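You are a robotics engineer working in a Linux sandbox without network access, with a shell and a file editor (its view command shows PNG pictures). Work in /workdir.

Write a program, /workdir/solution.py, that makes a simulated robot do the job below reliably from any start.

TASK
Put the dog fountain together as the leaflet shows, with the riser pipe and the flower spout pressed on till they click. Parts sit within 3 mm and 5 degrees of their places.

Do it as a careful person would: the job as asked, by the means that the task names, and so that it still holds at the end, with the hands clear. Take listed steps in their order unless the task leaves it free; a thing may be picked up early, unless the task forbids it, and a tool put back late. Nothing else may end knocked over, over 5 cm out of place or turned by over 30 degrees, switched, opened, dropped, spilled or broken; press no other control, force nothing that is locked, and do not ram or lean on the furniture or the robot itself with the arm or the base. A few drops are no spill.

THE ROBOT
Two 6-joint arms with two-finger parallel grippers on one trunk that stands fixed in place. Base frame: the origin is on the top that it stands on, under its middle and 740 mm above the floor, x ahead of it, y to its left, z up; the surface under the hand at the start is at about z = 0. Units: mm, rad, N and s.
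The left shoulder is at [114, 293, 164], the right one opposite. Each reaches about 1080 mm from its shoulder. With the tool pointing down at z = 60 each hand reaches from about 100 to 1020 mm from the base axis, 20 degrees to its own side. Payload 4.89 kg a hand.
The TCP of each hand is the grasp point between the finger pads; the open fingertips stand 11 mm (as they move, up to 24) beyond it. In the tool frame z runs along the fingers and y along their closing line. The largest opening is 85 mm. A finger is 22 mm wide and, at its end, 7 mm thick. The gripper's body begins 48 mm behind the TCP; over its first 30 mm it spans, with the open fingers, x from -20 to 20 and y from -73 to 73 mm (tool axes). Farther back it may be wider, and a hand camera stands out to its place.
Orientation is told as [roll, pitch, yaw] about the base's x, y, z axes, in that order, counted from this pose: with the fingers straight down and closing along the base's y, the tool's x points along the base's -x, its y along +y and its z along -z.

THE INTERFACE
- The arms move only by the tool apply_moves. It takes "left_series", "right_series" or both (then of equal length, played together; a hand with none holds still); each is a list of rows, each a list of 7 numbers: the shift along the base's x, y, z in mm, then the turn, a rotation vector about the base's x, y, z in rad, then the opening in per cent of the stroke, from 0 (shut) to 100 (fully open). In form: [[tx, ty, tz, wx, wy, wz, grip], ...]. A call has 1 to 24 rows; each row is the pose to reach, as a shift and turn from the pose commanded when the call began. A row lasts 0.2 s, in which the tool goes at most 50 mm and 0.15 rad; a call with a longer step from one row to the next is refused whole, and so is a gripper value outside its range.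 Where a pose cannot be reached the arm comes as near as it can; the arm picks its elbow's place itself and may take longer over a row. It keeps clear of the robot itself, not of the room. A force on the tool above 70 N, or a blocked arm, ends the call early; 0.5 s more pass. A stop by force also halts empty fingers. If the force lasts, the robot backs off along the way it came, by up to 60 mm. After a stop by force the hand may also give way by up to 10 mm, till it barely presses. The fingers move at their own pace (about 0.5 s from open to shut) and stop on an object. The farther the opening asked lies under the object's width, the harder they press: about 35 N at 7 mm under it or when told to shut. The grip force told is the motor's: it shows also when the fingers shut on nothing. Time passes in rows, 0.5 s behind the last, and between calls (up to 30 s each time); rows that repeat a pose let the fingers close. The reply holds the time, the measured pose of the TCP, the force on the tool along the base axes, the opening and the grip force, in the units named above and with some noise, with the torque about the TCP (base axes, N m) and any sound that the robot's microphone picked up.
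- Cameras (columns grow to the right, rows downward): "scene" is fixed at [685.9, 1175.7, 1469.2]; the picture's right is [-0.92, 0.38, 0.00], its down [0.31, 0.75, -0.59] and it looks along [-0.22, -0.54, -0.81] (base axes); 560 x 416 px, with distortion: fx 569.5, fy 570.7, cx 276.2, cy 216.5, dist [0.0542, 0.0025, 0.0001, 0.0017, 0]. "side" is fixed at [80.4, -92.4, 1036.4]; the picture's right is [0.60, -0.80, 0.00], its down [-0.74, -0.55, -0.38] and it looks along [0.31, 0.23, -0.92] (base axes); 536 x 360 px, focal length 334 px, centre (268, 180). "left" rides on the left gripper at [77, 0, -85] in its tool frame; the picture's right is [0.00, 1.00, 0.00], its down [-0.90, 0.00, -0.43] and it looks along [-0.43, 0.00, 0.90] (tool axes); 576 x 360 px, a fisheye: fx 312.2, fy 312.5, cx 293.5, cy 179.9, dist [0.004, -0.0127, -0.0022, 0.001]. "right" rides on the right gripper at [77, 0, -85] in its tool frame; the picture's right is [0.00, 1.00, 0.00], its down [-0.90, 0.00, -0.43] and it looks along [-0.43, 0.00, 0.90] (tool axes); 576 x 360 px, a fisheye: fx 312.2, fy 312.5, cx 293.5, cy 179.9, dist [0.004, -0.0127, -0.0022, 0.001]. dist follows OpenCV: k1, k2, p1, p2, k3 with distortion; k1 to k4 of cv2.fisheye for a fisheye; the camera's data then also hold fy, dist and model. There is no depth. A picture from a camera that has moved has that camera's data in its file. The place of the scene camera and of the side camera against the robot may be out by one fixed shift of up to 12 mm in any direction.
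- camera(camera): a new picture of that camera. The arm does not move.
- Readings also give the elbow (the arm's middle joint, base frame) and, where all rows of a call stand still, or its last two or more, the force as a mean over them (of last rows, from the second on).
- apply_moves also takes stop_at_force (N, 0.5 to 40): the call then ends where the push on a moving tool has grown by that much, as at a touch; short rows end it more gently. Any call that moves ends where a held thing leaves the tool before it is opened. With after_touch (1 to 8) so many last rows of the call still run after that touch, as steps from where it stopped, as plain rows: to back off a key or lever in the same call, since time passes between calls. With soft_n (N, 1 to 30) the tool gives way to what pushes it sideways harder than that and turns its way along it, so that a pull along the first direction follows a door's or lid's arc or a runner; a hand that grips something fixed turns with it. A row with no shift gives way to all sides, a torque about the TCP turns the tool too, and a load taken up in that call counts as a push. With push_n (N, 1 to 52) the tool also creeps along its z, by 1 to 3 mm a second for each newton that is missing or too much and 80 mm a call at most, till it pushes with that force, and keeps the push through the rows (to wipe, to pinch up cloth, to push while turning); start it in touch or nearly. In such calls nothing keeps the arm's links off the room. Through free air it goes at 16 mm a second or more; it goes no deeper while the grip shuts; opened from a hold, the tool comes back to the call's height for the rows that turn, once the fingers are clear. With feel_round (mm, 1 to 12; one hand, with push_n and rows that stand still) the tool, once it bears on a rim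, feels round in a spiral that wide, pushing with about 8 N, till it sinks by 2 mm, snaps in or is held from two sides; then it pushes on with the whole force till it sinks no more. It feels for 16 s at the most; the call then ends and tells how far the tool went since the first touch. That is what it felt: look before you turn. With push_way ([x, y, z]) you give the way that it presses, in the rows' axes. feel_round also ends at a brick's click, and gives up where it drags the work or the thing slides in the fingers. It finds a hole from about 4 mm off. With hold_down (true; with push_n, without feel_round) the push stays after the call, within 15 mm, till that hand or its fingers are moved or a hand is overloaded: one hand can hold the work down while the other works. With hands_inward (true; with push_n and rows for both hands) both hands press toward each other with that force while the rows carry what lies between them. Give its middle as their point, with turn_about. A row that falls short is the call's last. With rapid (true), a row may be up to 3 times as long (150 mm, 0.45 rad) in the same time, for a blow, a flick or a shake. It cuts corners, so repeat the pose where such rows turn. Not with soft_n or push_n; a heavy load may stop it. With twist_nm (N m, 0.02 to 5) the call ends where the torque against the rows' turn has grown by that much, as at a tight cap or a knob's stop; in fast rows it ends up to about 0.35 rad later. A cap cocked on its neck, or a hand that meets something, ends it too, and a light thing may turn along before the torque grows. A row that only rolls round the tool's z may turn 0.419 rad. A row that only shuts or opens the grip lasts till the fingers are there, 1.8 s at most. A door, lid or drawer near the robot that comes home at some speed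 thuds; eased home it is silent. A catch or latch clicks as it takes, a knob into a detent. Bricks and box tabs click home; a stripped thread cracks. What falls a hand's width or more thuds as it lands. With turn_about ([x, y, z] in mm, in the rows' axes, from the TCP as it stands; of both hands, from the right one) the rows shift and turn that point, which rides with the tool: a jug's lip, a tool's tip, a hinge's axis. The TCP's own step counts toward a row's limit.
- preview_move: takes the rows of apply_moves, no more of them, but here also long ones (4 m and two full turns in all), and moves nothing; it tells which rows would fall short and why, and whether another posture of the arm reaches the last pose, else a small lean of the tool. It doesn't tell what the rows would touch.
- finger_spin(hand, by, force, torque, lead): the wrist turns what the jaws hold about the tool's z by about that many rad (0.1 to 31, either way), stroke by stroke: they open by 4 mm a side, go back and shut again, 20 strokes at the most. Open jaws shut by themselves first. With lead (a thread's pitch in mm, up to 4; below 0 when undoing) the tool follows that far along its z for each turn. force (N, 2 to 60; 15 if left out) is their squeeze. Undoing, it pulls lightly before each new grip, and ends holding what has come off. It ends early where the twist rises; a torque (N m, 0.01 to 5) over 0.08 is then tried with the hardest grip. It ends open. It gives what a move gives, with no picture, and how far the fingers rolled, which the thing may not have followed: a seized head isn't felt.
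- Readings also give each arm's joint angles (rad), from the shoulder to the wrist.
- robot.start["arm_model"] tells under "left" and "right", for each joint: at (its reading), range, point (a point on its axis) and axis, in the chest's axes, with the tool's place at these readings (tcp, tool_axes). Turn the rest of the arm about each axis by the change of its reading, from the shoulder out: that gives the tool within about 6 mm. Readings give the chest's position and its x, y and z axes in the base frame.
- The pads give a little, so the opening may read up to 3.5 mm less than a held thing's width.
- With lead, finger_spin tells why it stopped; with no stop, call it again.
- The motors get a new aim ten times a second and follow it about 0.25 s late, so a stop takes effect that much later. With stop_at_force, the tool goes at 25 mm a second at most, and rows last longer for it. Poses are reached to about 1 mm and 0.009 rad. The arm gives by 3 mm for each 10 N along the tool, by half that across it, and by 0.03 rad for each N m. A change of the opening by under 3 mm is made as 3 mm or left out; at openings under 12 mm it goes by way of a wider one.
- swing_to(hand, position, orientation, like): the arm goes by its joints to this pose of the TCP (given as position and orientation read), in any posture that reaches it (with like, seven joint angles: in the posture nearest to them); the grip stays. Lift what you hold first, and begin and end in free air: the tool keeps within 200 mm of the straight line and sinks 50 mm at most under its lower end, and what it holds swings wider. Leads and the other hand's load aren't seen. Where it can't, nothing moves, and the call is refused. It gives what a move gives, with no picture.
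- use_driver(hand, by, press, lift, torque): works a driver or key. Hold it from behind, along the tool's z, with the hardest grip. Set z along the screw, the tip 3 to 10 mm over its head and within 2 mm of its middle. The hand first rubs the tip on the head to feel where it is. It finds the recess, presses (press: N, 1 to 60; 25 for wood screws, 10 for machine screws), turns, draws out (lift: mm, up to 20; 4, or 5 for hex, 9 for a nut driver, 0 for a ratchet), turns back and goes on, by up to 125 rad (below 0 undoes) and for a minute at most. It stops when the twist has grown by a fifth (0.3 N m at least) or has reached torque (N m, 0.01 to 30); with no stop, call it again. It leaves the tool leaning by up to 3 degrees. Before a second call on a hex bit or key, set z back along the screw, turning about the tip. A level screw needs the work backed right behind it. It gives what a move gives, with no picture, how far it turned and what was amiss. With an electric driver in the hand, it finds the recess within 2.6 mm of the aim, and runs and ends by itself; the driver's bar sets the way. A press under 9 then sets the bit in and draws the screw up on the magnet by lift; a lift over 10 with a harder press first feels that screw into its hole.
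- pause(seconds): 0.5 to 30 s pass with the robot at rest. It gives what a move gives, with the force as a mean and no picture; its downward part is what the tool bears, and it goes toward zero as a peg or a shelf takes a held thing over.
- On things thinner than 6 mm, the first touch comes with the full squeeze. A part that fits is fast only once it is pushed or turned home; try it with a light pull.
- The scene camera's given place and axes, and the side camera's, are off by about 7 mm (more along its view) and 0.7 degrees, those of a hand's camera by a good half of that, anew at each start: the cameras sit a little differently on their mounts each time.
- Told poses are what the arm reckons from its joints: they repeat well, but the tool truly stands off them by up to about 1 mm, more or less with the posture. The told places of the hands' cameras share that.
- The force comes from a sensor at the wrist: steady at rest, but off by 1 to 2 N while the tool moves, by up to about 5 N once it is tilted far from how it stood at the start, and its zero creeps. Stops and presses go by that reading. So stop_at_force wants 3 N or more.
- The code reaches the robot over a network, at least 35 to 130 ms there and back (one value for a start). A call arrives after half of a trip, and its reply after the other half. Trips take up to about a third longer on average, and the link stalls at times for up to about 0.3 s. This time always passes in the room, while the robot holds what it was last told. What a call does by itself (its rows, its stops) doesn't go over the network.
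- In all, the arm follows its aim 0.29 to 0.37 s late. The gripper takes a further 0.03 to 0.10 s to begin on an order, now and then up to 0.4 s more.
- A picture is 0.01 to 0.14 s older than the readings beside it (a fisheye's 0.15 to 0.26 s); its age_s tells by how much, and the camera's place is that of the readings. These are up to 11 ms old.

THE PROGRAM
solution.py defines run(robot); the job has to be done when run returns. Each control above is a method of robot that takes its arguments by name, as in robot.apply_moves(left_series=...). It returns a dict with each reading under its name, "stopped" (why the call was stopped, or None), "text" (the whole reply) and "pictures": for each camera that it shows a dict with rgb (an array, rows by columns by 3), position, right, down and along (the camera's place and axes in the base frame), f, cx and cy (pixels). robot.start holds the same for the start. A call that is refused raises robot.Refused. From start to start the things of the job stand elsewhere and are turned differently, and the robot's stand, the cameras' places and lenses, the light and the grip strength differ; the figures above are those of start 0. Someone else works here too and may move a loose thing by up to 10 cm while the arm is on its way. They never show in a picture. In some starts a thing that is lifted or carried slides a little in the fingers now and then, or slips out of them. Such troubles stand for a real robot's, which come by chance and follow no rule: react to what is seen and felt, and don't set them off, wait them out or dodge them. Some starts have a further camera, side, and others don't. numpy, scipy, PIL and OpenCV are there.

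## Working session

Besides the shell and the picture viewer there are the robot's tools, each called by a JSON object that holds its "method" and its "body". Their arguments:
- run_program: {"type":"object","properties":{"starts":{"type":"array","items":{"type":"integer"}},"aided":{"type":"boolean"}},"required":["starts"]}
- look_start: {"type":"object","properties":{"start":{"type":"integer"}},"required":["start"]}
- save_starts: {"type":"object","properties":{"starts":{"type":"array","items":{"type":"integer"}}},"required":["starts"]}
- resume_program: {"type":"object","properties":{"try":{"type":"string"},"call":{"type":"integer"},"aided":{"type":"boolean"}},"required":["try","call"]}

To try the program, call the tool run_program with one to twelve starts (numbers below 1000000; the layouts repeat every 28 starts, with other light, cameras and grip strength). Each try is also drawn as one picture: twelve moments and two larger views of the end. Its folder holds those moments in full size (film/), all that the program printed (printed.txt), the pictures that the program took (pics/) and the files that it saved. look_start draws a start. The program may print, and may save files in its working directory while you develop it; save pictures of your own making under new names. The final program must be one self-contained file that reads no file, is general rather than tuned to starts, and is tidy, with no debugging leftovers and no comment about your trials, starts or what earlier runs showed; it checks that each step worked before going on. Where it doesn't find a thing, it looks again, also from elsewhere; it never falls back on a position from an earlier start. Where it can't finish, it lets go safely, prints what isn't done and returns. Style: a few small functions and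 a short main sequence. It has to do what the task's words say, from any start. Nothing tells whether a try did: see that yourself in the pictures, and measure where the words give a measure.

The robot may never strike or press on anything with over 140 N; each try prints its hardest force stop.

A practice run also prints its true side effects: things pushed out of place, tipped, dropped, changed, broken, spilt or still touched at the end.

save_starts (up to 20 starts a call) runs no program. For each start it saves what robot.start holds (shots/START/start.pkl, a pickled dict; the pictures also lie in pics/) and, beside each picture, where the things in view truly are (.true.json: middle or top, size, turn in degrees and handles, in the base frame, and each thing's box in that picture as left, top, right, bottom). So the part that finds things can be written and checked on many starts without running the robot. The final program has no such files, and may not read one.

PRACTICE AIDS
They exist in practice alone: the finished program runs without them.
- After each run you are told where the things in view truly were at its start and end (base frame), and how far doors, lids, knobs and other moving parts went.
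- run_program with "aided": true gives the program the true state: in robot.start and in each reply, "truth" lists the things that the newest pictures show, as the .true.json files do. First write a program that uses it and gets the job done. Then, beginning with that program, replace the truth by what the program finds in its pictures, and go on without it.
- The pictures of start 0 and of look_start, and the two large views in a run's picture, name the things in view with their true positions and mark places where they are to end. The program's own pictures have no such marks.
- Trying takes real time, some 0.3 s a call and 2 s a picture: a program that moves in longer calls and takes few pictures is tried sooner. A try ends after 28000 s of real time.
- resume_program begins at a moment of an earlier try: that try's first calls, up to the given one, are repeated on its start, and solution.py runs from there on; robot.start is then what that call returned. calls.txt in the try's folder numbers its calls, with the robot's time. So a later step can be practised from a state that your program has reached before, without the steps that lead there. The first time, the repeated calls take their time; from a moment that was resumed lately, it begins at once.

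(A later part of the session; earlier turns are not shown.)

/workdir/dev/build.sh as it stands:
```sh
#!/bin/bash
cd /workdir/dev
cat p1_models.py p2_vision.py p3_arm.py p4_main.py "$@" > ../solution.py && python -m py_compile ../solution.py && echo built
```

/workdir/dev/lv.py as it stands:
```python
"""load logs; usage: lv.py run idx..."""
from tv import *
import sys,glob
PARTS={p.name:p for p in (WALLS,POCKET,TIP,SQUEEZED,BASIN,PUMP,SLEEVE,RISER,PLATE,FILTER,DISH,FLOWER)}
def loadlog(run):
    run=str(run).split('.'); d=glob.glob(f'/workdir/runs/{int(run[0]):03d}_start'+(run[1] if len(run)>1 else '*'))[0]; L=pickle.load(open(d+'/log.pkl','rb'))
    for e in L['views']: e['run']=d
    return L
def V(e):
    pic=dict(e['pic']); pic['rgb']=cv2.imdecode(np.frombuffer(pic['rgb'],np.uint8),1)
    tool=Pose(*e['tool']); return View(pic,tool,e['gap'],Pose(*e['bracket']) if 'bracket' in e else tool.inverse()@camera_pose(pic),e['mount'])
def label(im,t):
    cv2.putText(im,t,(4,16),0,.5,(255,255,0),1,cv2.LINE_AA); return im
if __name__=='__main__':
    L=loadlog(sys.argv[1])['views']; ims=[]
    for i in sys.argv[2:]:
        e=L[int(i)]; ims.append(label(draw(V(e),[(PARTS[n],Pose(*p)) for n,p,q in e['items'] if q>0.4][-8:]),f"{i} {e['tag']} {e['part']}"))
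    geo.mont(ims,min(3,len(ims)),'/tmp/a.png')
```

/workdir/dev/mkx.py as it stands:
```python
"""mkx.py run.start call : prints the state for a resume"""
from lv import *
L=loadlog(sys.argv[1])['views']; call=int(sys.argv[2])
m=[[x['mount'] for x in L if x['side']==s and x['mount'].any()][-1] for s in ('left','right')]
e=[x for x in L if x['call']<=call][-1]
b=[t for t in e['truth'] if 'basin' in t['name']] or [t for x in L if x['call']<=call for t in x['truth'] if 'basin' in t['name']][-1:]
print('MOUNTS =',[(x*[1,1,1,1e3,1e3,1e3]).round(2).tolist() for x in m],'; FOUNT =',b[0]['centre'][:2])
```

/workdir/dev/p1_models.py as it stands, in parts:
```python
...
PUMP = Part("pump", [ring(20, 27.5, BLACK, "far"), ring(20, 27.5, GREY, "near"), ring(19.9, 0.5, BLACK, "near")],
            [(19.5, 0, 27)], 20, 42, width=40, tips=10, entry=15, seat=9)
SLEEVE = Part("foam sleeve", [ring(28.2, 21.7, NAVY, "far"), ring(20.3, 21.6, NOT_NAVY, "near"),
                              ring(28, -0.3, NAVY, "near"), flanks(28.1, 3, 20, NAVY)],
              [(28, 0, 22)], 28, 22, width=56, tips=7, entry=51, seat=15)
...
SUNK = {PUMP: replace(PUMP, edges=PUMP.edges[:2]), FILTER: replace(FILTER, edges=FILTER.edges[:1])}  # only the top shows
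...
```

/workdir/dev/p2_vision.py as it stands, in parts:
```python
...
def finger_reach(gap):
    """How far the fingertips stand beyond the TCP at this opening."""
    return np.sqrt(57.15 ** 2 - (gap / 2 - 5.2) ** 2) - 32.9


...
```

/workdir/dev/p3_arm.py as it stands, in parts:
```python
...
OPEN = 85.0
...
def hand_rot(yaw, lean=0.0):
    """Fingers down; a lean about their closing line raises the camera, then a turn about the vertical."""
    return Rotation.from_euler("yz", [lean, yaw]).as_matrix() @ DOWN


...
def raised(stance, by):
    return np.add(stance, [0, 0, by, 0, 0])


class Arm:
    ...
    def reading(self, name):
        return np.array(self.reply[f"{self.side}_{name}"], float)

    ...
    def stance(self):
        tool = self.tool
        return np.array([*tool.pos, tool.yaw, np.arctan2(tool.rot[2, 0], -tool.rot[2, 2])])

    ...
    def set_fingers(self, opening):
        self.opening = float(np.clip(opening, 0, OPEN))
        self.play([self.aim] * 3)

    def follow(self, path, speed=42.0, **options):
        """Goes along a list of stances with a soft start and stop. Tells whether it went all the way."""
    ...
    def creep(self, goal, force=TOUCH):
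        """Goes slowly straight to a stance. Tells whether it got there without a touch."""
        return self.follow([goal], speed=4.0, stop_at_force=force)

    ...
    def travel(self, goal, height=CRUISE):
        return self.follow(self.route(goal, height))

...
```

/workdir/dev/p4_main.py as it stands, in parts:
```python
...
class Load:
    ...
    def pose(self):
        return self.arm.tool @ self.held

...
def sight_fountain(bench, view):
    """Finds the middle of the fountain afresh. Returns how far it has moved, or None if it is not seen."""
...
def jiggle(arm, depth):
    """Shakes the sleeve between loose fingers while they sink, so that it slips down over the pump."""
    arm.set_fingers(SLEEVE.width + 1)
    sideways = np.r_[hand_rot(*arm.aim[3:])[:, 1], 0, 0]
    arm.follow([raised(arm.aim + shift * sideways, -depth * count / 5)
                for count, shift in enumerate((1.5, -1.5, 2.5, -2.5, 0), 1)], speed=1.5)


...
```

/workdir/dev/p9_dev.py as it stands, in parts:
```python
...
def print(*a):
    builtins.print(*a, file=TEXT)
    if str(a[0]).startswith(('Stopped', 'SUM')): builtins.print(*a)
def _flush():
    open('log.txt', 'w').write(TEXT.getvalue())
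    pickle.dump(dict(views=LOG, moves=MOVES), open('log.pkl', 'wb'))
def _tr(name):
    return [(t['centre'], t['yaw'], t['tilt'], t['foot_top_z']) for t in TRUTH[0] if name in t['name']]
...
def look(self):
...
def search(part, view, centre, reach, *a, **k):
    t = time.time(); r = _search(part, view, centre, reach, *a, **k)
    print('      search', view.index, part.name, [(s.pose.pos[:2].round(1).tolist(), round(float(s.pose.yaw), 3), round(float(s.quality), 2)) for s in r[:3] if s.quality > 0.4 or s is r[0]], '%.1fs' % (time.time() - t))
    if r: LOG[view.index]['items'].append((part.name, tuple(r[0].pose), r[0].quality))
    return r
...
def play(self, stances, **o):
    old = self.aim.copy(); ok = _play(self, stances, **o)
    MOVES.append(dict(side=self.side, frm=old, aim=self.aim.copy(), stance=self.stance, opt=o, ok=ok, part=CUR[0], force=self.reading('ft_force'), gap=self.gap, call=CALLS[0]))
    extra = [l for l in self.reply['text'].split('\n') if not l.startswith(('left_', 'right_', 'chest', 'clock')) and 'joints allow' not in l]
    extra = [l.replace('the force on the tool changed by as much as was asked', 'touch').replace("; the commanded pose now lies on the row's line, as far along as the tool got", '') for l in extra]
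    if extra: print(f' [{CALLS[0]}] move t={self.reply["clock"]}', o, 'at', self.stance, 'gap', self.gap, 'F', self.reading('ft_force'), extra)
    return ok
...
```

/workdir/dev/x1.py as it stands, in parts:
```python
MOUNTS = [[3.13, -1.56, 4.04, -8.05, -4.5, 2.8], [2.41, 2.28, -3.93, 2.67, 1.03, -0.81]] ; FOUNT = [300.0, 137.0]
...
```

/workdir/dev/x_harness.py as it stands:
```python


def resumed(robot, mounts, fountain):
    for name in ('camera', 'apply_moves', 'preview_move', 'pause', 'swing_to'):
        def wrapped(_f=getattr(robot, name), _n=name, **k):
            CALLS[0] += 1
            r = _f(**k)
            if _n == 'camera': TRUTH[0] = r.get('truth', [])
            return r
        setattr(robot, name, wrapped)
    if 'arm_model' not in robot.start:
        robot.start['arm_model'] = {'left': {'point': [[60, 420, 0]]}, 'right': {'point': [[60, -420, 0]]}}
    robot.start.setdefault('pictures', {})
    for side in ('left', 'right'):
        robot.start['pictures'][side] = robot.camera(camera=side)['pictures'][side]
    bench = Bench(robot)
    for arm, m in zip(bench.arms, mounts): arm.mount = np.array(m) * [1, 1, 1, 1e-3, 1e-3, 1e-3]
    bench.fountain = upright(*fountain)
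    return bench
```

{"method": "resume_program", "body": {"try": "029_start44", "call": 88, "aided": true}}

```text
start 44: the program ran to its end; ended at 172 s after 20 calls; force stops 0; side effects: none; picture: runs/030_start44/film.png
truly, at the start (base frame, mm): fountain basin middle [300.0, 137.0, 39.0], turned -89.0 degrees; cordless pump middle [194.0, 578.0, 21.0], turned -123.0 degrees; foam sleeve middle [469.0, 428.0, 11.0], turned -97.0 degrees; filter plate middle [295.0, 378.0, 11.0], turned -78.0 degrees; carbon filter middle [463.0, 292.0, 9.0], turned 3.0 degrees; carbon filter middle [476.0, 85.0, 9.0], turned 22.0 degrees; drinking dish middle [252.0, -88.0, 11.0], turned -93.0 degrees; riser pipe middle [320.0, -272.0, 33.0], turned -148.0 degrees; flower spout middle [422.0, -260.0, 17.0], turned -178.0 degrees; leaflet middle [639.0, 213.0, 133.0], turned -84.0 degrees; clay flowerpot middle [675.0, -410.0, 44.0], turned -180.0 degrees
truly, at the end (base frame, mm): fountain basin middle [300.0, 137.0, 39.0], turned -89.0 degrees; cordless pump middle [301.0, 136.0, 30.0], turned -175.0 degrees; foam sleeve middle [300.0, 145.0, 40.0], turned -99.0 degrees; filter plate middle [295.0, 378.0, 11.0], turned -78.0 degrees; carbon filter middle [463.0, 292.0, 9.0], turned 3.0 degrees; carbon filter middle [476.0, 85.0, 9.0], turned 22.0 degrees; drinking dish middle [252.0, -88.0, 11.0], turned -93.0 degrees; riser pipe middle [320.0, -272.0, 33.0], turned -148.0 degrees; flower spout middle [422.0, -260.0, 17.0], turned -178.0 degrees; leaflet middle [639.0, 213.0, 133.0], turned -84.0 degrees; clay flowerpot middle [675.0, -410.0, 44.0], turned -180.0 degrees
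SUM gripped 6.0 31.6 [([514.0, 514.0, 11.0], -98.0, 0, [0.0, 22.0])]
SUM over 6.0 [300.95 136.85] [([300.0, 137.0, 76.0], -98.0, 0, [65.0, 87.0])] [([301.0, 137.0, 30.0], -175.0, 0, [9.0, 51.0])]
SUM down 50.3507874069992 [([300.0, 137.0, 62.0], -98.0, 2, [50.0, 75.0])] [([301.0, 136.0, 30.0], -175.0, 0, [9.0, 51.0])]
SUM open 9.9 [([300.0, 144.0, 40.0], -99.0, 35, [12.0, 68.0])] [([301.0, 136.0, 30.0], -175.0, 0, [9.0, 51.0])]
SUM RESULT 0 [([300.0, 145.0, 40.0], -99.0, 35, [12.0, 68.0])] [([301.0, 136.0, 30.0], -175.0, 0, [9.0, 51.0])]
```

```bash
cd /workdir/dev; python lv.py 30 2 3 4 5 6 7; grep -E "move|look" ../runs/030_start44/log.txt | cut -c1-200
```

```text
 [4] look 0 run left t=150.3 at [300.1 137.2 107.1   0.    0. ] gap 85.3 [([514.0, 514.0, 11.0], -97.0, 0, [0.0, 22.0])]
 [6] look 1 run left t=154.4 at [513.9 514.1 101.5   0.    0. ] gap 85.3 [([514.0, 514.0, 11.0], -97.0, 0, [0.0, 22.0])]
 [9] look 2 run left t=159.3 at [514.8 536.   38.2   0.    0. ] gap 25.2 [([514.0, 514.0, 11.0], -97.0, 0, [0.0, 22.0])]
 [11] look 3 run left t=160.9 at [514.8 535.9  38.1   0.    0. ] gap 6.0 [([514.0, 514.0, 11.0], -98.0, 0, [0.0, 22.0])]
 [13] look 4 run left t=165.2 at [300.9 159.7 103.3   0.    0. ] gap 6.0 [([300.0, 137.0, 76.0], -98.0, 0, [65.0, 87.0])]
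 [15] move t=168.1 {'stop_at_force': 4} at [300.6 159.7  88.6   0.    0. ] gap 6.0 F [0.1 0.6 0. ] ['stopped in row 4 (left hand): touch']
 [16] look 5 run left t=168.1 at [300.6 159.7  88.6   0.    0. ] gap 6.0 [([300.0, 137.0, 62.0], -98.0, 2, [50.0, 75.0])]
 [18] look 6 run left t=169.7 at [300.7 159.7  88.7   0.    0. ] gap 9.9 [([300.0, 144.0, 40.0], -99.0, 35, [12.0, 68.0])]
 [20] look 7 run left t=171.4 at [300.6 159.8 148.8   0.    0. ] gap 9.9 [([300.0, 145.0, 40.0], -99.0, 35, [12.0, 68.0])]
```

View /tmp/a.png

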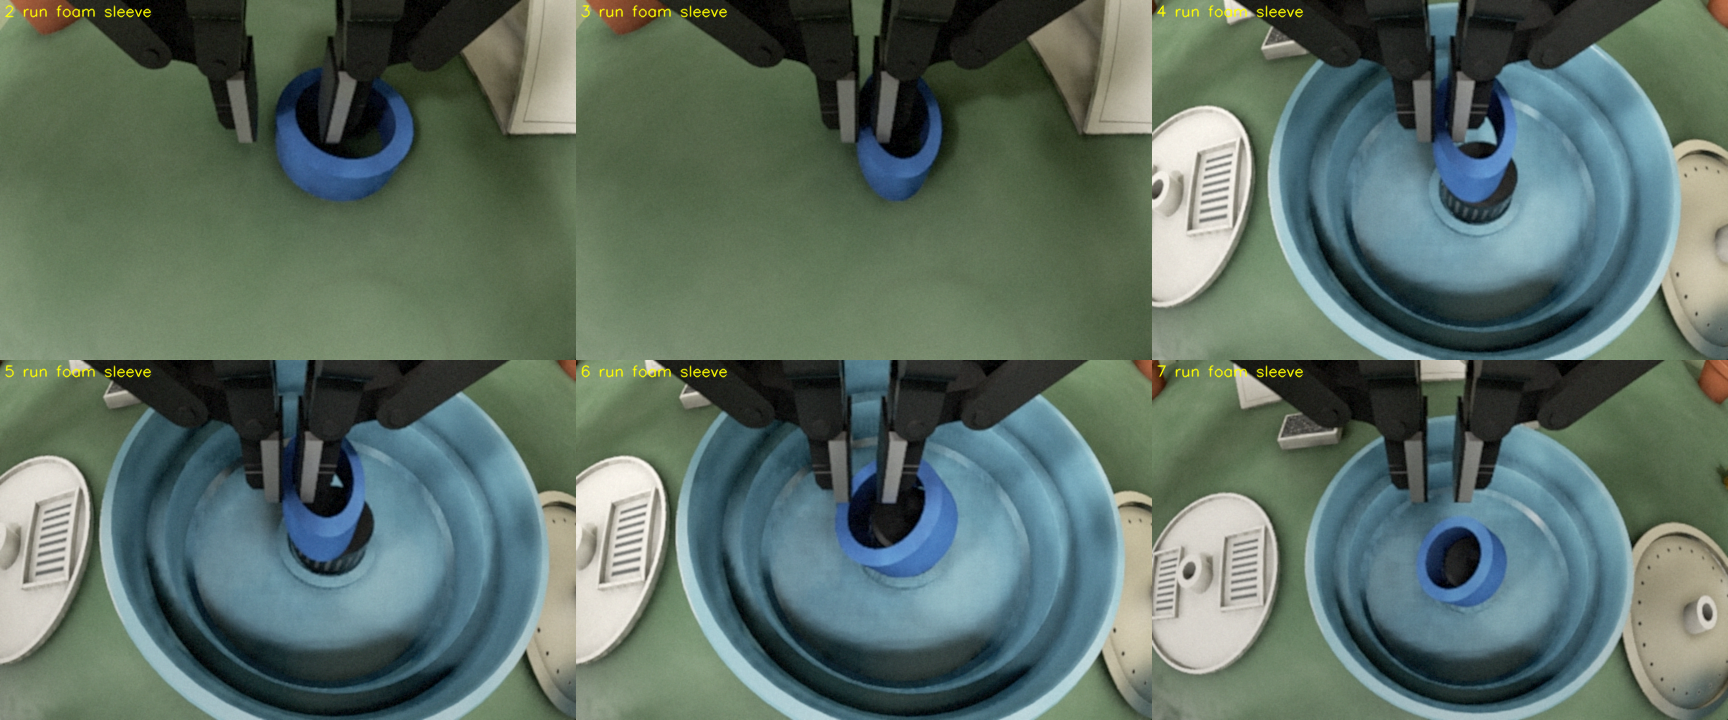

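```bash
cd /workdir/dev; cat > xc.txt <<'E'

def run(robot):
    bench = resumed(robot, MOUNTS, FOUNT)
    arm = bench.arms[0]; CUR[0] = 'foam sleeve'
    where = np.array([514., 514.])
    try:
        for wall, shut in ((1, 10), (1, 9), (1, 8), (1, 7), (0, 55), (0, 54), (0, 53), (0, 52), (0, 50), (0, 46)):
            arm.opening = OPEN
            arm.travel([*where, 102, 0, 0]); s = search(SLEEVE, arm.look(), where, 20)[0].pose.pos; where = s[:2]
            z = 22 - 8 + finger_reach(11) if wall else 26.5
            y = s[1] + 22.6 * wall
            arm.opening = 25 if wall else 70
            arm.follow([[s[0], y, z + 30, 0, 0]]); arm.creep([s[0], y, z, 0, 0])
            arm.set_fingers(shut); g, f = arm.gap, arm.reading('grasp_force')
            arm.follow([raised(arm.aim, 25)], speed=15); robot.pause(seconds=2); v = arm.look()
            print('SUM', wall, shut, 'gap', g, f, arm.gap, arm.reading('grasp_force'), v.index, _tr('sleeve'), arm.reply['stopped'])
            arm.creep([s[0], y, z, 0, 0], 4); arm.set_fingers(25 if wall else 70); arm.follow([raised(arm.aim, 50)])
    finally:
        _flush()
E
(python mkx.py 29.44 88; cat xc.txt) > x1.py; ./build.sh p9_dev.py x_harness.py x1.py
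```

```text
built
```

{"method": "resume_program", "body": {"try": "029_start44", "call": 88, "aided": true}}

```text
start 44: the program ran to its end; ended at 318 s after 112 calls; force stops 0; side effects: none; picture: runs/031_start44/film.png
truly, at the start (base frame, mm): fountain basin middle [300.0, 137.0, 39.0], turned -89.0 degrees; cordless pump middle [194.0, 578.0, 21.0], turned -123.0 degrees; foam sleeve middle [469.0, 428.0, 11.0], turned -97.0 degrees; filter plate middle [295.0, 378.0, 11.0], turned -78.0 degrees; carbon filter middle [463.0, 292.0, 9.0], turned 3.0 degrees; carbon filter middle [476.0, 85.0, 9.0], turned 22.0 degrees; drinking dish middle [252.0, -88.0, 11.0], turned -93.0 degrees; riser pipe middle [320.0, -272.0, 33.0], turned -148.0 degrees; flower spout middle [422.0, -260.0, 17.0], turned -178.0 degrees; leaflet middle [639.0, 213.0, 133.0], turned -84.0 degrees; clay flowerpot middle [675.0, -410.0, 44.0], turned -180.0 degrees
truly, at the end (base frame, mm): fountain basin middle [300.0, 137.0, 39.0], turned -89.0 degrees; cordless pump middle [301.0, 137.0, 30.0], turned -175.0 degrees; foam sleeve middle [515.0, 514.0, 11.0], turned -105.0 degrees; filter plate middle [295.0, 378.0, 11.0], turned -78.0 degrees; carbon filter middle [463.0, 292.0, 9.0], turned 3.0 degrees; carbon filter middle [476.0, 85.0, 9.0], turned 22.0 degrees; drinking dish middle [252.0, -88.0, 11.0], turned -93.0 degrees; riser pipe middle [320.0, -272.0, 33.0], turned -148.0 degrees; flower spout middle [422.0, -260.0, 17.0], turned -178.0 degrees; clay flowerpot middle [665.0, 730.0, 44.0], turned -180.0 degrees; leaflet middle [639.0, 213.0, 133.0], turned -84.0 degrees; clay flowerpot middle [675.0, -410.0, 44.0], turned -180.0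 degrees
SUM 1 10 gap 10.4 0.1 10.4 0.1 1 [([514.0, 513.0, 11.0], -98.0, 0, [0.0, 22.0])] None
SUM 1 9 gap 9.1 2.8 9.1 2.0 3 [([514.0, 513.0, 36.0], -98.0, 1, [25.0, 47.0])] None
SUM 1 8 gap 9.1 2.7 8.8 2.2 5 [([514.0, 513.0, 36.0], -98.0, 0, [25.0, 47.0])] None
SUM 1 7 gap 8.3 4.8 8.1 5.3 7 [([514.0, 513.0, 35.0], -97.0, 0, [24.0, 47.0])] None
SUM 0 55 gap 55.1 1.4 55.1 1.2 9 [([515.0, 514.0, 36.0], -97.0, 0, [25.0, 47.0])] None
SUM 0 54 gap 54.9 1.0 54.9 1.1 11 [([514.0, 514.0, 35.0], -98.0, 0, [24.0, 46.0])] None
SUM 0 53 gap 53.6 0.5 53.6 0.7 13 [([514.0, 513.0, 34.0], -99.0, 0, [23.0, 45.0])] None
SUM 0 52 gap 52.8 2.1 52.8 2.2 15 [([514.0, 513.0, 33.0], -100.0, 0, [22.0, 44.0])] None
SUM 0 50 gap 50.7 1.9 50.4 0.1 17 [([515.0, 514.0, 11.0], -104.0, 0, [0.0, 22.0])] stopped in row 4 (left hand): the held thing left the tool; the commanded pose is now the measured one
SUM 0 46 gap 47.3 2.2 47.3 2.3 19 [([515.0, 513.0, 35.0], -105.0, 0, [24.0, 46.0])] None
```

```bash
cd /workdir/dev; python lv.py 31 3 5 7 9 11 13 15 17 19
```

```text
(no output)
```

View /tmp/a.png

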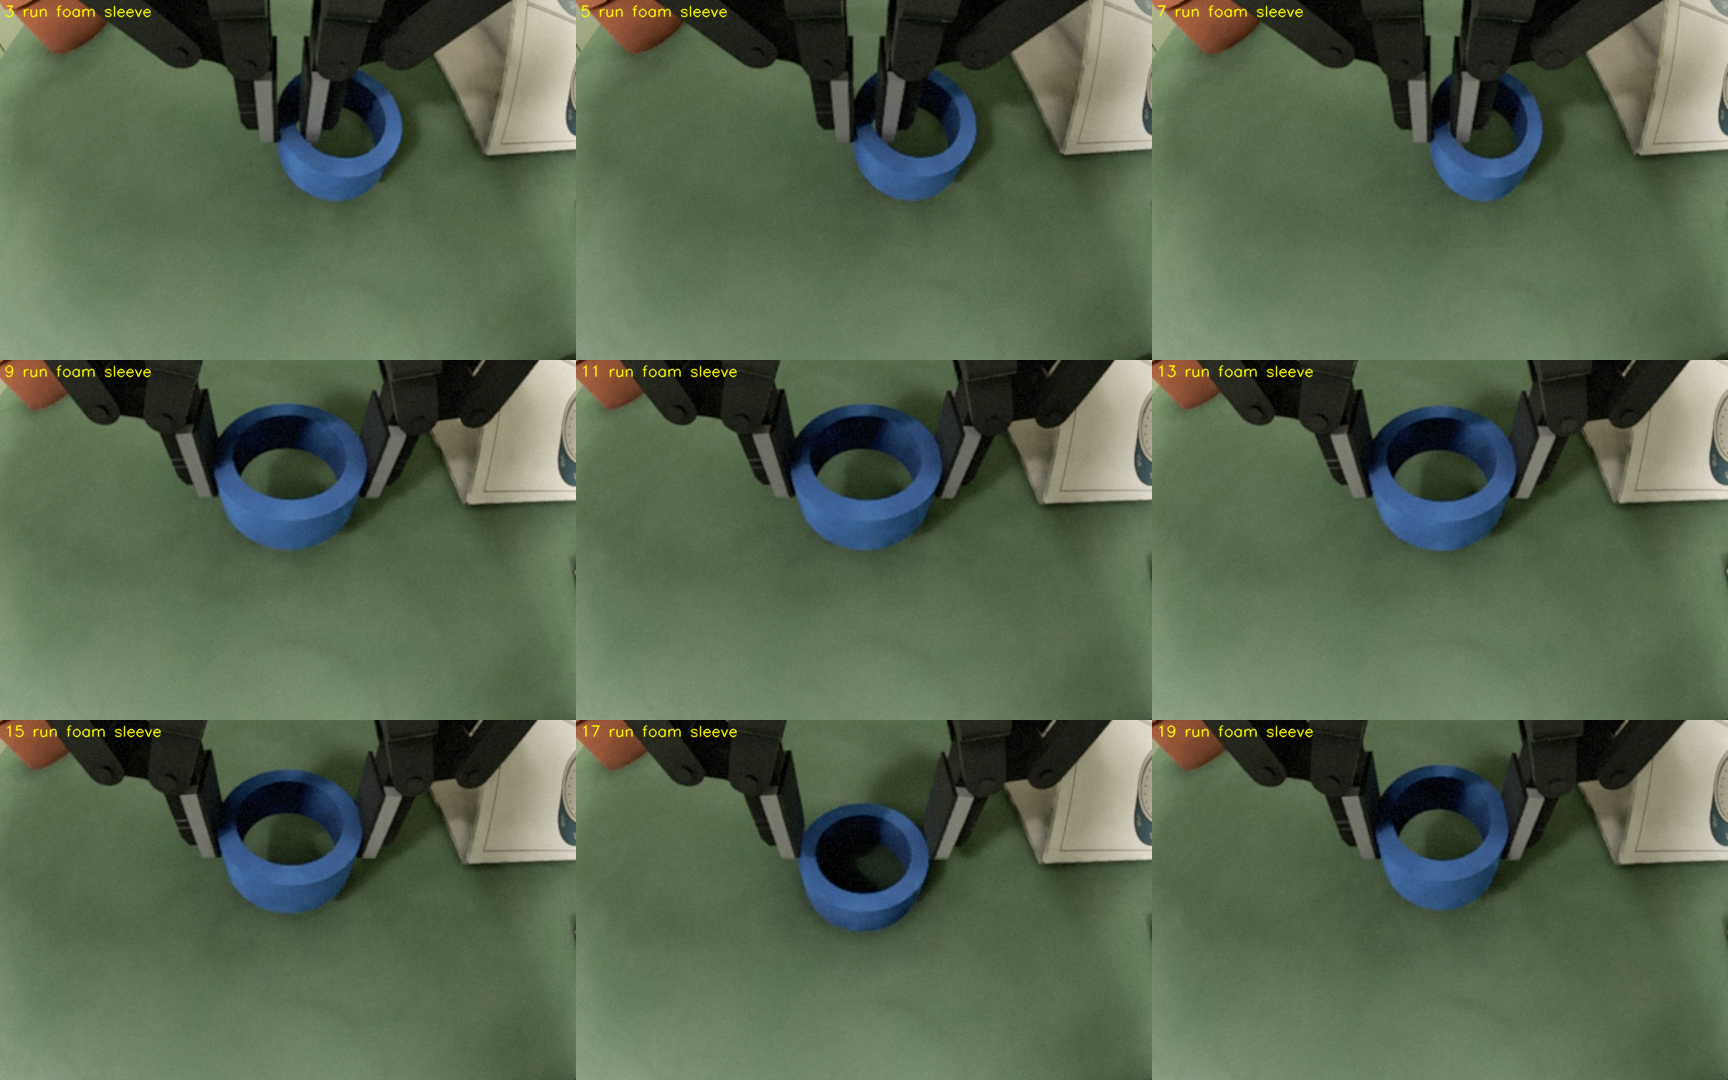

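```bash
cd /workdir/dev; cat > xd.txt <<'E'

def shake(arm, opening, shifts, depth, speed=1.5):
    arm.set_fingers(opening)
    sideways = np.r_[hand_rot(*arm.aim[3:])[:, 1], 0, 0]
    arm.follow([raised(arm.aim + shift * sideways, -depth * count / len(shifts)) for count, shift in enumerate(shifts, 1)], speed=speed)
def A(arm): jiggle(arm, 14)
def B(arm): shake(arm, 54.3, (1.5, -1.5, 2.5, -2.5, 3, -3, 0), 14)
def C(arm):
    shake(arm, 57, (2.5, -2.5, 3, -3, 0), 3); shake(arm, 57, (1, -1, 0), 11)
def D(arm):
    shake(arm, 55.5, (2, -2, 3, -3, 0), 5); shake(arm, 55.5, (1, -1, 0), 9)
def state():
    s, p = _tr('sleeve')[0], _tr('pump')[0]
    return f's {np.subtract(s[0], [*FOUNT, 26]).astype(int)} t{s[2]} p {np.subtract(p[0], [*FOUNT, 30]).astype(int)} t{p[2]}'
def run(robot):
    bench = resumed(robot, MOUNTS, FOUNT)
    arm = bench.arms[0]; CUR[0] = 'foam sleeve'
    where = np.array([514., 514.])
    try:
        arm.travel([*FOUNT, 107, 0, 0]); v = arm.look(); sight_fountain(bench, v)
        c = search(SUNK[PUMP], v, bench.fountain.pos, 5, 9)[0].pose.pos[:2]
        arm.travel([*where, 102, 0, 0]); s = search(SLEEVE, arm.look(), where, 20)[0].pose.pos
        arm.opening = 70; arm.follow([[s[0], s[1], 60, 0, 0]]); arm.creep([s[0], s[1], 26.5, 0, 0]); arm.set_fingers(36)
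        arm.travel([*c, 95, 0, 0], 155)
        for way, dx, dy in TRIALS:
            arm.follow([[c[0] + dx, c[1] + dy, 85, 0, 0]]); arm.creep([c[0] + dx, c[1] + dy, 60, 0, 0], 4)
            arm.look(); before = f'{way} {dx} {dy} at {(arm.stance[:3] - [*c, 66]).round(1)} {state()}'
            globals()[way](arm); g = arm.gap
            arm.set_fingers(63); arm.follow([raised(arm.aim, 55)]); arm.look()
            good = _tr('sleeve')[0][0][2] < 28
            print('SUM', before, g, '->', 'ok' if good else 'FAIL ' + state())
            for yaw in (1.57, 0, 0.8, -0.8):
                if _tr('sleeve')[0][0][2] < 28: break
                RECOVER(arm, c, yaw); arm.look(); print('SUM    recover', yaw, state())
            if _tr('sleeve')[0][0][2] >= 28 or _tr('pump')[0][2] > 3: break
            arm.opening = OPEN; arm.follow([[*c, 107, 0, 0]]); v = arm.look()
            s = search(SLEEVE, v, c, 5, 15)[0].pose.pos[:2]
            arm.opening = 70
            arm.follow([[*s, 75, 0, 0]]); arm.creep([*s, 41.5, 0, 0]); arm.set_fingers(54)
            arm.follow([[*s, 70, 0, 0]], speed=10); arm.set_fingers(36); arm.follow([[*s, 107, 0, 0]]); v = arm.look()
            if _tr('sleeve')[0][0][2] < 70 or _tr('pump')[0][2] > 3: print('SUM reset failed', state()); break
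    finally:
        _flush()
def RECOVER(arm, c, yaw):
    arm.opening = 78
    arm.follow([[*c, 100, yaw, 0], [*c, 80, yaw, 0]]); arm.creep([*c, 50, yaw, 0])
    jiggle(arm, 5); arm.set_fingers(66); arm.follow([[*c, 105, yaw, 0]])
E
(python mkx.py 29.44 88; cat xd.txt; echo "TRIALS = [(w, dx, dy) for dx, dy in ((0,0),(0,-1.5),(0,1.5),(1.5,0),(-1.5,0),(0,-2.5),(0,2.5),(2.5,0),(-2.5,0)) for w in 'BD']") > x1.py; ./build.sh p9_dev.py x_harness.py x1.py
```

```text
built
```

{"method": "resume_program", "body": {"try": "029_start44", "call": 88, "aided": true}}

```text
start 44: the program ran to its end; ended at 247 s after 62 calls; force stops 0; side effects: none; picture: runs/032_start44/film.png
truly, at the start (base frame, mm): fountain basin middle [300.0, 137.0, 39.0], turned -89.0 degrees; cordless pump middle [194.0, 578.0, 21.0], turned -123.0 degrees; foam sleeve middle [469.0, 428.0, 11.0], turned -97.0 degrees; filter plate middle [295.0, 378.0, 11.0], turned -78.0 degrees; carbon filter middle [463.0, 292.0, 9.0], turned 3.0 degrees; carbon filter middle [476.0, 85.0, 9.0], turned 22.0 degrees; drinking dish middle [252.0, -88.0, 11.0], turned -93.0 degrees; riser pipe middle [320.0, -272.0, 33.0], turned -148.0 degrees; flower spout middle [422.0, -260.0, 17.0], turned -178.0 degrees; leaflet middle [639.0, 213.0, 133.0], turned -84.0 degrees; clay flowerpot middle [675.0, -410.0, 44.0], turned -180.0 degrees
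truly, at the end (base frame, mm): fountain basin middle [300.0, 137.0, 39.0], turned -89.0 degrees; cordless pump middle [301.0, 136.0, 30.0], turned -174.0 degrees; foam sleeve middle [301.0, 135.0, 26.0], turned -105.0 degrees; filter plate middle [295.0, 378.0, 11.0], turned -78.0 degrees; carbon filter middle [463.0, 292.0, 9.0], turned 3.0 degrees; carbon filter middle [476.0, 85.0, 9.0], turned 22.0 degrees; drinking dish middle [252.0, -88.0, 11.0], turned -93.0 degrees; riser pipe middle [320.0, -272.0, 33.0], turned -148.0 degrees; flower spout middle [422.0, -260.0, 17.0], turned -178.0 degrees; leaflet middle [639.0, 213.0, 133.0], turned -84.0 degrees; clay flowerpot middle [675.0, -410.0, 44.0], turned -180.0 degrees
SUM B 0 0 at [ 0.8 -0.2 -0.6] s [ 1 -1 25] t0 p [1 0 0] t0 54.9 -> ok
SUM D 0 0 at [-0.1 -0.6  2.4] s [ 0 -1 24] t0 p [ 0 -1  0] t0 55.9 -> ok
SUM B 0 -1.5 at [ 0.3 -1.5 -4.2] s [ 1 -2 20] t0 p [ 1 -1  0] t0 54.3 -> ok
SUM reset failed s [ 1 -2  0] t0 p [ 1 -1  0] t0
```

```bash
cd /workdir/dev; python - <<'E'
s=open('xd.txt').read()
old=s[s.index("            arm.opening = OPEN; arm.follow([[*c, 107, 0, 0]]); v = arm.look()"):s.index("    finally:")]
new='''            for light in (52, 50, 54, 51, 53, 50):
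                arm.opening = OPEN; arm.follow([[*c, 107, 0, 0]]); v = arm.look()
                if _tr('sleeve')[0][0][2] >= 28: RECOVER(arm, c, 1.57); continue
                s = search(SLEEVE, v, c, 5, 15)[0].pose.pos[:2]
                arm.opening = 70
                arm.follow([[*s, 55, 0, 0]]); arm.creep([*s, 40.5, 0, 0]); arm.opening = light
                arm.play([arm.aim] * 2 + [raised(arm.aim, 15), raised(arm.aim, 30)]); arm.opening = 36
                arm.play([arm.aim, arm.aim, raised(arm.aim, 35)]); v = arm.look()
                if _tr('sleeve')[0][0][2] > 70: break
            if _tr('sleeve')[0][0][2] < 70 or _tr('pump')[0][2] > 3 or _tr('pump')[0][0][2] > 32: print('SUM reset failed', state()); break
'''
s=s.replace(old,new)
open('xd.txt','w').write(s)
E
(python mkx.py 29.44 88; cat xd.txt; echo "TRIALS = [(w, dx, dy) for dx, dy in ((0,-1.5),(0,1.5),(1.5,0),(-1.5,0),(0,-2.5),(0,2.5),(2.5,0),(-2.5,0)) for w in 'BD']") > x1.py; ./build.sh p9_dev.py x_harness.py x1.py
```

```text
built
```

{"method": "resume_program", "body": {"try": "029_start44", "call": 88, "aided": true}}

```text
start 44: the program ran to its end; ended at 585 s after 280 calls; force stops 0; side effects: df foam is still touched; picture: runs/033_start44/film.png
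truly, at the start (base frame, mm): fountain basin middle [300.0, 137.0, 39.0], turned -89.0 degrees; cordless pump middle [194.0, 578.0, 21.0], turned -123.0 degrees; foam sleeve middle [469.0, 428.0, 11.0], turned -97.0 degrees; filter plate middle [295.0, 378.0, 11.0], turned -78.0 degrees; carbon filter middle [463.0, 292.0, 9.0], turned 3.0 degrees; carbon filter middle [476.0, 85.0, 9.0], turned 22.0 degrees; drinking dish middle [252.0, -88.0, 11.0], turned -93.0 degrees; riser pipe middle [320.0, -272.0, 33.0], turned -148.0 degrees; flower spout middle [422.0, -260.0, 17.0], turned -178.0 degrees; leaflet middle [639.0, 213.0, 133.0], turned -84.0 degrees; clay flowerpot middle [675.0, -410.0, 44.0], turned -180.0 degrees
truly, at the end (base frame, mm): fountain basin middle [300.0, 137.0, 39.0], turned -89.0 degrees; cordless pump middle [300.0, 136.0, 30.0], turned -174.0 degrees; foam sleeve middle [299.0, 136.0, 91.0], turned -105.0 degrees; filter plate middle [295.0, 378.0, 11.0], turned -78.0 degrees; carbon filter middle [463.0, 292.0, 9.0], turned 3.0 degrees; carbon filter middle [476.0, 85.0, 9.0], turned 22.0 degrees; drinking dish middle [252.0, -88.0, 11.0], turned -93.0 degrees; riser pipe middle [320.0, -272.0, 33.0], turned -148.0 degrees; flower spout middle [422.0, -260.0, 17.0], turned -178.0 degrees; leaflet middle [639.0, 213.0, 133.0], turned -84.0 degrees; clay flowerpot middle [675.0, -410.0, 44.0], turned -180.0 degrees
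SUM B 0 -1.5 at [ 0.3 -1.7 -0.9] s [ 1 -2 25] t0 p [1 0 0] t0 56.7 -> FAIL s [ 1 -1 10] t10 p [1 0 0] t0
SUM    recover 1.57 s [ 1 -1 10] t9 p [1 0 0] t0
SUM    recover 0 s [1 0 0] t0 p [1 0 0] t0
SUM D 0 -1.5 at [ 0.  -1.6 -6.3] s [ 1 -2 19] t0 p [ 1 -1  0] t0 55.1 -> ok
SUM B 0 1.5 at [ 0.   1.3 -5.5] s [ 1  1 20] t0 p [1 0 0] t0 54.3 -> ok
SUM D 0 1.5 at [ 0.1  1.6 -6.3] s [ 1  1 20] t0 p [1 1 0] t0 55.1 -> ok
SUM B 1.5 0 at [ 1.6  0.  -5.1] s [ 2  0 20] t0 p [1 0 0] t0 54.3 -> ok
SUM D 1.5 0 at [ 1.7 -0.3 -5.5] s [ 2  0 20] t0 p [ 1 -1  0] t0 55.1 -> ok
SUM B -1.5 0 at [-1.3  0.  -5.7] s [-1  0 13] t1 p [0 0 0] t0 54.3 -> ok
SUM D -1.5 0 at [-1.9 -0.3 -6.3] s [-1  0 20] t0 p [0 0 0] t0 55.1 -> ok
SUM B 0 -2.5 at [ 0.3 -2.3 -4. ] s [ 1 -3 22] t0 p [ 0 -1  0] t0 54.9 -> ok
SUM D 0 -2.5 at [ 0.3 -2.  -4.9] s [ 1 -2 21] t0 p [ 0 -1  0] t0 55.6 -> ok
SUM B 0 2.5 at [ 0.2  1.9 -3.8] s [ 1  2 22] t0 p [0 1 0] t0 54.3 -> ok
SUM D 0 2.5 at [ 0.1  2.1 -5.2] s [ 0  2 21] t0 p [0 1 0] t0 55.6 -> ok
SUM B 2.5 0 at [ 2.8 -0.2 -3.4] s [ 3 -1 22] t0 p [0 1 0] t0 54.3 -> ok
SUM D 2.5 0 at [ 2.1 -0.2 -5.1] s [ 2  0 21] t0 p [ 1 -1  0] t0 55.1 -> ok
SUM B -2.5 0 at [-2.2 -0.4 -5.1] s [-2  0 21] t0 p [0 0 0] t0 54.3 -> ok
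SUM D -2.5 0 at [-1.8 -0.2 -5.4] s [-1 -1 20] t0 p [0 0 0] t0 55.1 -> ok
```

```bash
cd /workdir/dev; grep -E "move|look|SUM" ../runs/033_start44/log.txt | cut -c1-170 | sed -n 1,40p; python lv.py 33 2 3 4 7 8 11 12
```

```text
 [4] look 0 run left t=150.3 at [299.5 137.4 106.9   0.    0. ] gap 85.3 [([514.0, 514.0, 11.0], -97.0, 0, [0.0, 22.0])]
 [6] look 1 run left t=154.4 at [513.7 513.7 102.4   0.    0. ] gap 85.3 [([514.0, 514.0, 11.0], -97.0, 0, [0.0, 22.0])]
 [12] move t=169.4 {'stop_at_force': 4} at [300.6 135.   65.1   0.    0. ] gap 38.7 F [0.3 0.4 0.2] ['stopped in row 8 (left hand): touch']
 [13] look 2 run left t=169.4 at [300.6 135.   65.1   0.    0. ] gap 38.7 [([301.0, 135.0, 51.0], -103.0, 0, [40.0, 62.0])]
 [18] look 3 run left t=180.6 at [300.3 135.2 106.9   0.    0. ] gap 63.2 [([301.0, 136.0, 36.0], -106.0, 10, [18.0, 53.0])]
SUM B 0 -1.5 at [ 0.3 -1.7 -0.9] s [ 1 -2 25] t0 p [1 0 0] t0 56.7 -> FAIL s [ 1 -1 10] t10 p [1 0 0] t0
 [25] look 4 run left t=195.4 at [300.6  137.   104.1    1.57   0.  ] gap 66.0 [([301.0, 136.0, 36.0], -106.0, 9, [19.0, 52.0])]
SUM    recover 1.57 s [ 1 -1 10] t9 p [1 0 0] t0
 [32] look 5 run left t=210.3 at [300.  136.9 105.2   0.    0. ] gap 66.0 [([301.0, 137.0, 26.0], -105.0, 0, [15.0, 37.0])]
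SUM    recover 0 s [1 0 0] t0 p [1 0 0] t0
 [34] look 6 run left t=211.8 at [300.  136.9 107.    0.    0. ] gap 85.3 [([301.0, 137.0, 26.0], -105.0, 0, [15.0, 37.0])]
 [39] look 7 run left t=218.7 at [300.  137.1 105.6   0.    0. ] gap 54.1 [([300.0, 137.0, 91.0], -105.0, 0, [80.0, 102.0])]
 [42] look 8 run left t=222.7 at [300.3 135.1  59.7   0.    0. ] gap 54.1 [([301.0, 135.0, 45.0], -105.0, 0, [34.0, 56.0])]
 [49] look 9 run left t=235.7 at [300.6 134.7 100.4   0.    0. ] gap 63.2 [([301.0, 135.0, 26.0], -105.0, 0, [15.0, 37.0])]
SUM D 0 -1.5 at [ 0.  -1.6 -6.3] s [ 1 -2 19] t0 p [ 1 -1  0] t0 55.1 -> ok
 [51] look 10 run left t=237.1 at [299.6 136.8 107.3   0.    0. ] gap 85.3 [([301.0, 135.0, 26.0], -105.0, 0, [15.0, 37.0])]
 [56] look 11 run left t=244.0 at [300.2 135.8 105.4   0.    0. ] gap 54.1 [([301.0, 136.0, 91.0], -105.0, 0, [80.0, 102.0])]
 [59] look 12 run left t=248.0 at [300.3 138.   60.5   0.    0. ] gap 54.1 [([301.0, 138.0, 46.0], -105.0, 0, [35.0, 57.0])]
 [64] look 13 run left t=258.7 at [300.2 138.  100.7   0.    0. ] gap 63.2 [([301.0, 137.0, 26.0], -105.0, 0, [15.0, 37.0])]
SUM B 0 1.5 at [ 0.   1.3 -5.5] s [ 1  1 20] t0 p [1 0 0] t0 54.3 -> ok
 [66] look 14 run left t=260.1 at [300.1 136.9 106.8   0.    0. ] gap 85.3 [([301.0, 137.0, 26.0], -105.0, 0, [15.0, 37.0])]
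 [71] look 15 run left t=267.1 at [300.4 137.2 105.8   0.    0. ] gap 54.1 [([301.0, 137.0, 92.0], -105.0, 0, [81.0, 103.0])]
 [74] look 16 run left t=271.1 at [300.4 138.3  59.7   0.    0. ] gap 54.1 [([301.0, 138.0, 46.0], -105.0, 0, [35.0, 57.0])]
 [81] look 17 run left t=284.2 at [300.  138.2 100.9   0.    0. ] gap 63.2 [([301.0, 138.0, 26.0], -105.0, 0, [15.0, 37.0])]
SUM D 0 1.5 at [ 0.1  1.6 -6.3] s [ 1  1 20] t0 p [1 1 0] t0 55.1 -> ok
 [83] look 18 run left t=285.6 at [300.  137.3 106.8   0.    0. ] gap 85.3 [([301.0, 138.0, 26.0], -105.0, 0, [15.0, 37.0])]
 [88] look 19 run left t=292.6 at [299.8 138.5 105.7   0.    0. ] gap 54.1 [([300.0, 139.0, 91.0], -105.0, 0, [80.0, 102.0])]
 [91] look 20 run left t=296.6 at [301.9 136.7  60.9   0.    0. ] gap 54.1 [([302.0, 137.0, 46.0], -105.0, 0, [35.0, 58.0])]
 [96] look 21 run left t=307.5 at [301.6  137.1  101.1    0.     0.01] gap 63.2 [([301.0, 137.0, 26.0], -105.0, 0, [15.0, 37.0])]
SUM B 1.5 0 at [ 1.6  0.  -5.1] s [ 2  0 20] t0 p [1 0 0] t0 54.3 -> ok
 [98] look 22 run left t=309.0 at [300.7  136.8  107.1    0.     0.01] gap 85.3 [([301.0, 137.0, 26.0], -105.0, 0, [15.0, 37.0])]
 [103] look 23 run left t=315.9 at [300.1 137.1 105.1   0.    0. ] gap 54.1 [([300.0, 137.0, 91.0], -105.0, 0, [80.0, 102.0])]
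 [106] look 24 run left t=319.9 at [302.  136.4  60.5   0.    0. ] gap 54.1 [([302.0, 137.0, 46.0], -105.0, 0, [35.0, 57.0])]
 [113] look 25 run left t=333.1 at [301.7  136.4  101.     0.     0.01] gap 63.2 [([301.0, 136.0, 26.0], -104.0, 0, [15.0, 37.0])]
SUM D 1.5 0 at [ 1.7 -0.3 -5.5] s [ 2  0 20] t0 p [ 1 -1  0] t0 55.1 -> ok
 [115] look 26 run left t=334.6 at [300.6  136.4  107.1    0.     0.01] gap 85.3 [([301.0, 136.0, 26.0], -104.0, 0, [15.0, 37.0])]
 [120] look 27 run left t=341.5 at [300.1  136.2  105.7    0.     0.01] gap 54.1 [([300.0, 136.0, 85.0], -105.0, 1, [74.0, 96.0])]
 [123] look 28 run left t=345.5 at [299.   136.7   60.3    0.     0.01] gap 54.1 [([299.0, 137.0, 39.0], -105.0, 1, [28.0, 51.0])]
 [128] look 29 run left t=356.2 at [299.   136.8  100.9    0.     0.01] gap 63.2 [([300.0, 137.0, 26.0], -105.0, 0, [15.0, 37.0])]
SUM B -1.5 0 at [-1.3  0.  -5.7] s [-1  0 13] t1 p [0 0 0] t0 54.3 -> ok
```

View /tmp/a.png

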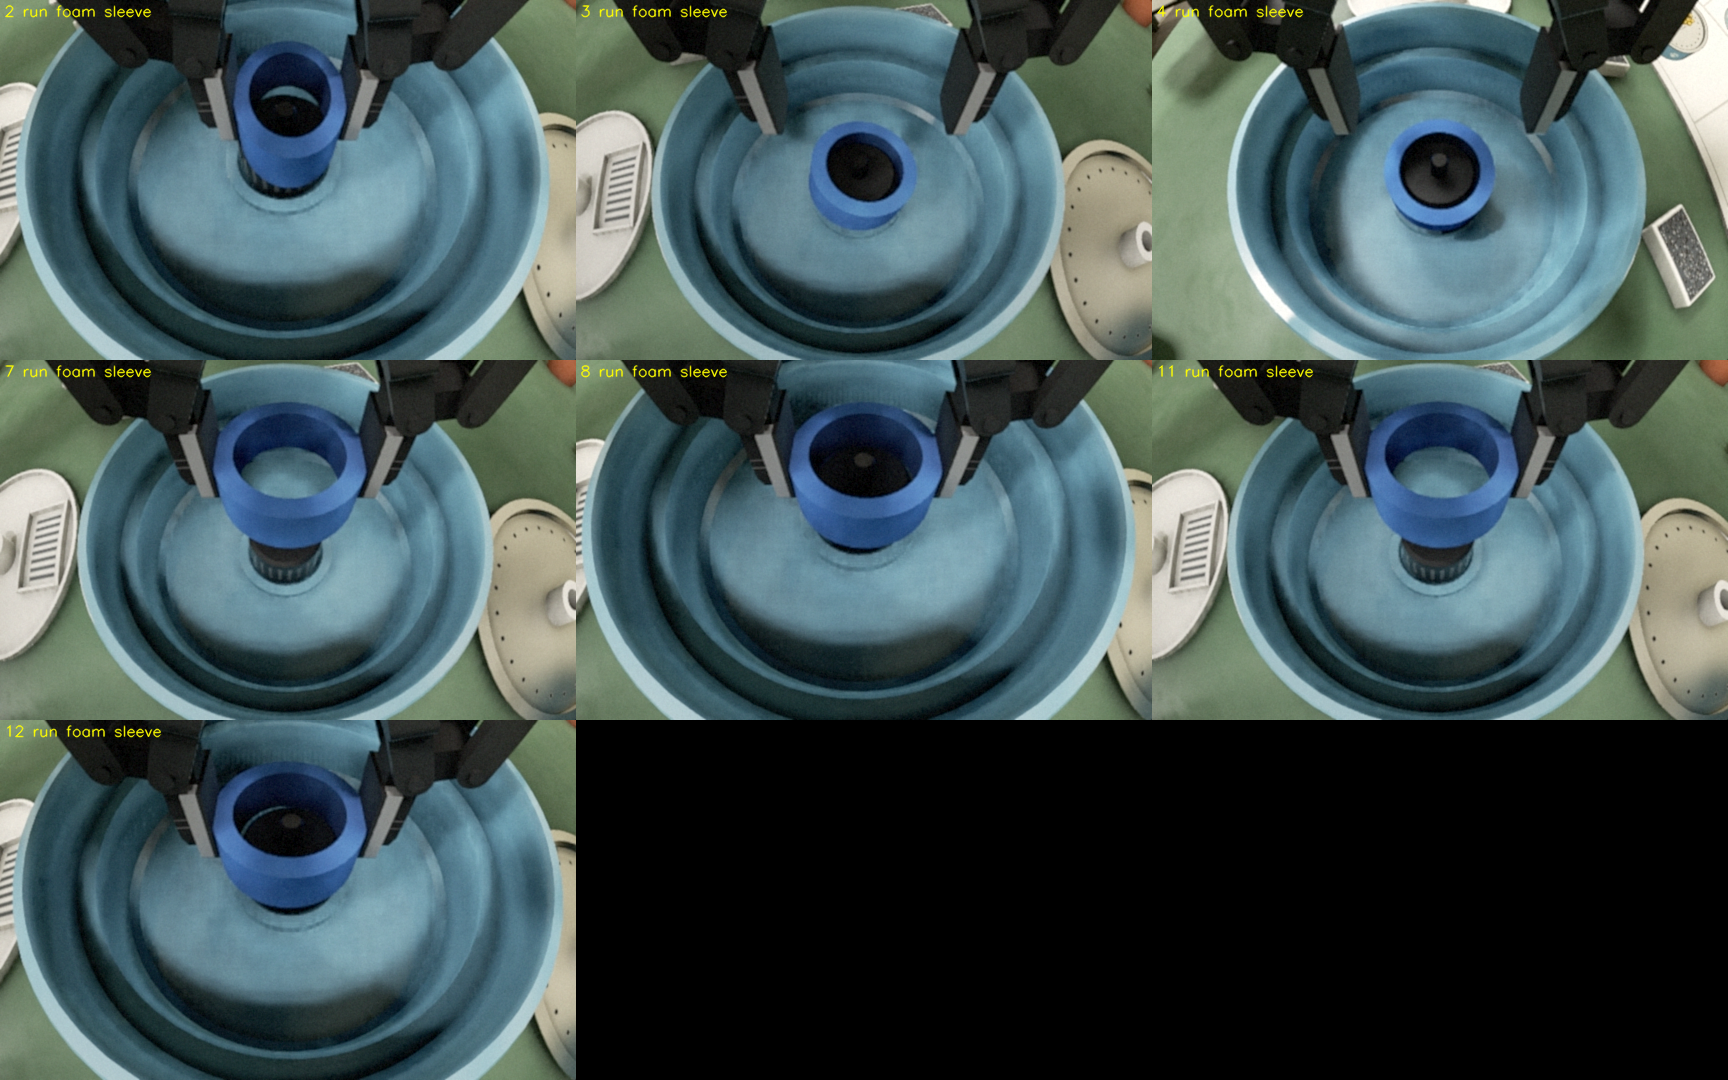

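```bash
cd /workdir/dev; python - <<'E'
s=open('xd.txt').read()
a=s.index("        arm.travel([*where, 102, 0, 0]); s = search"); b=s.index("            arm.follow([[c[0] + dx, c[1] + dy, 85")
s=s[:a]+'''        for way, dx, dy in TRIALS:
            arm.opening = OPEN
            arm.travel([*where, 102, 0, 0]); s = search(SLEEVE, arm.look(), where, 20)[0].pose.pos
            arm.opening = 70; arm.follow([[s[0], s[1], 45, 0, 0]]); arm.creep([s[0], s[1], GRIP_Z, 0, 0]); arm.set_fingers(36)
            arm.travel([*c, 95, 0, 0], 140)
'''+s[b:]
s=s.replace("    finally:\n        _flush()","            where = np.array([420., 400.]); arm.travel([*where, 35, 0, 0], 140); arm.creep([*where, 22, 0, 0], 4); arm.set_fingers(66); arm.follow([raised(arm.aim, 70)])\n    finally:\n        _flush()")
s=s.replace("arm.creep([c[0] + dx, c[1] + dy, 60, 0, 0], 4)","arm.creep([c[0] + dx, c[1] + dy, GRIP_Z + 35, 0, 0], 4)")
s=s.replace("{state()}'\n            globals","{state()} g{arm.gap}'\n            globals")
s=s.replace("def state():","""def E(arm):
    arm.set_fingers(50); arm.follow([raised(arm.aim, -9)], speed=3); shake(arm, 57, (1.5, -1.5, 2.5, -2.5, 0), 8)
def state():""")
open('xd.txt','w').write(s)
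E
(python mkx.py 29.44 88; cat xd.txt; echo "GRIP_Z = 24.5; TRIALS = [(w, dx, dy) for dx, dy in ((0,0),(0,-1.5),(0,1.5),(1.5,0),(-1.5,0),(1.5,1.5),(-1.5,-1.5),(0,-2.5),(0,2.5),(2.5,0),(-2.5,0)) for w in 'E']") > x1.py; ./build.sh p9_dev.py x_harness.py x1.py
```

```text
built
```

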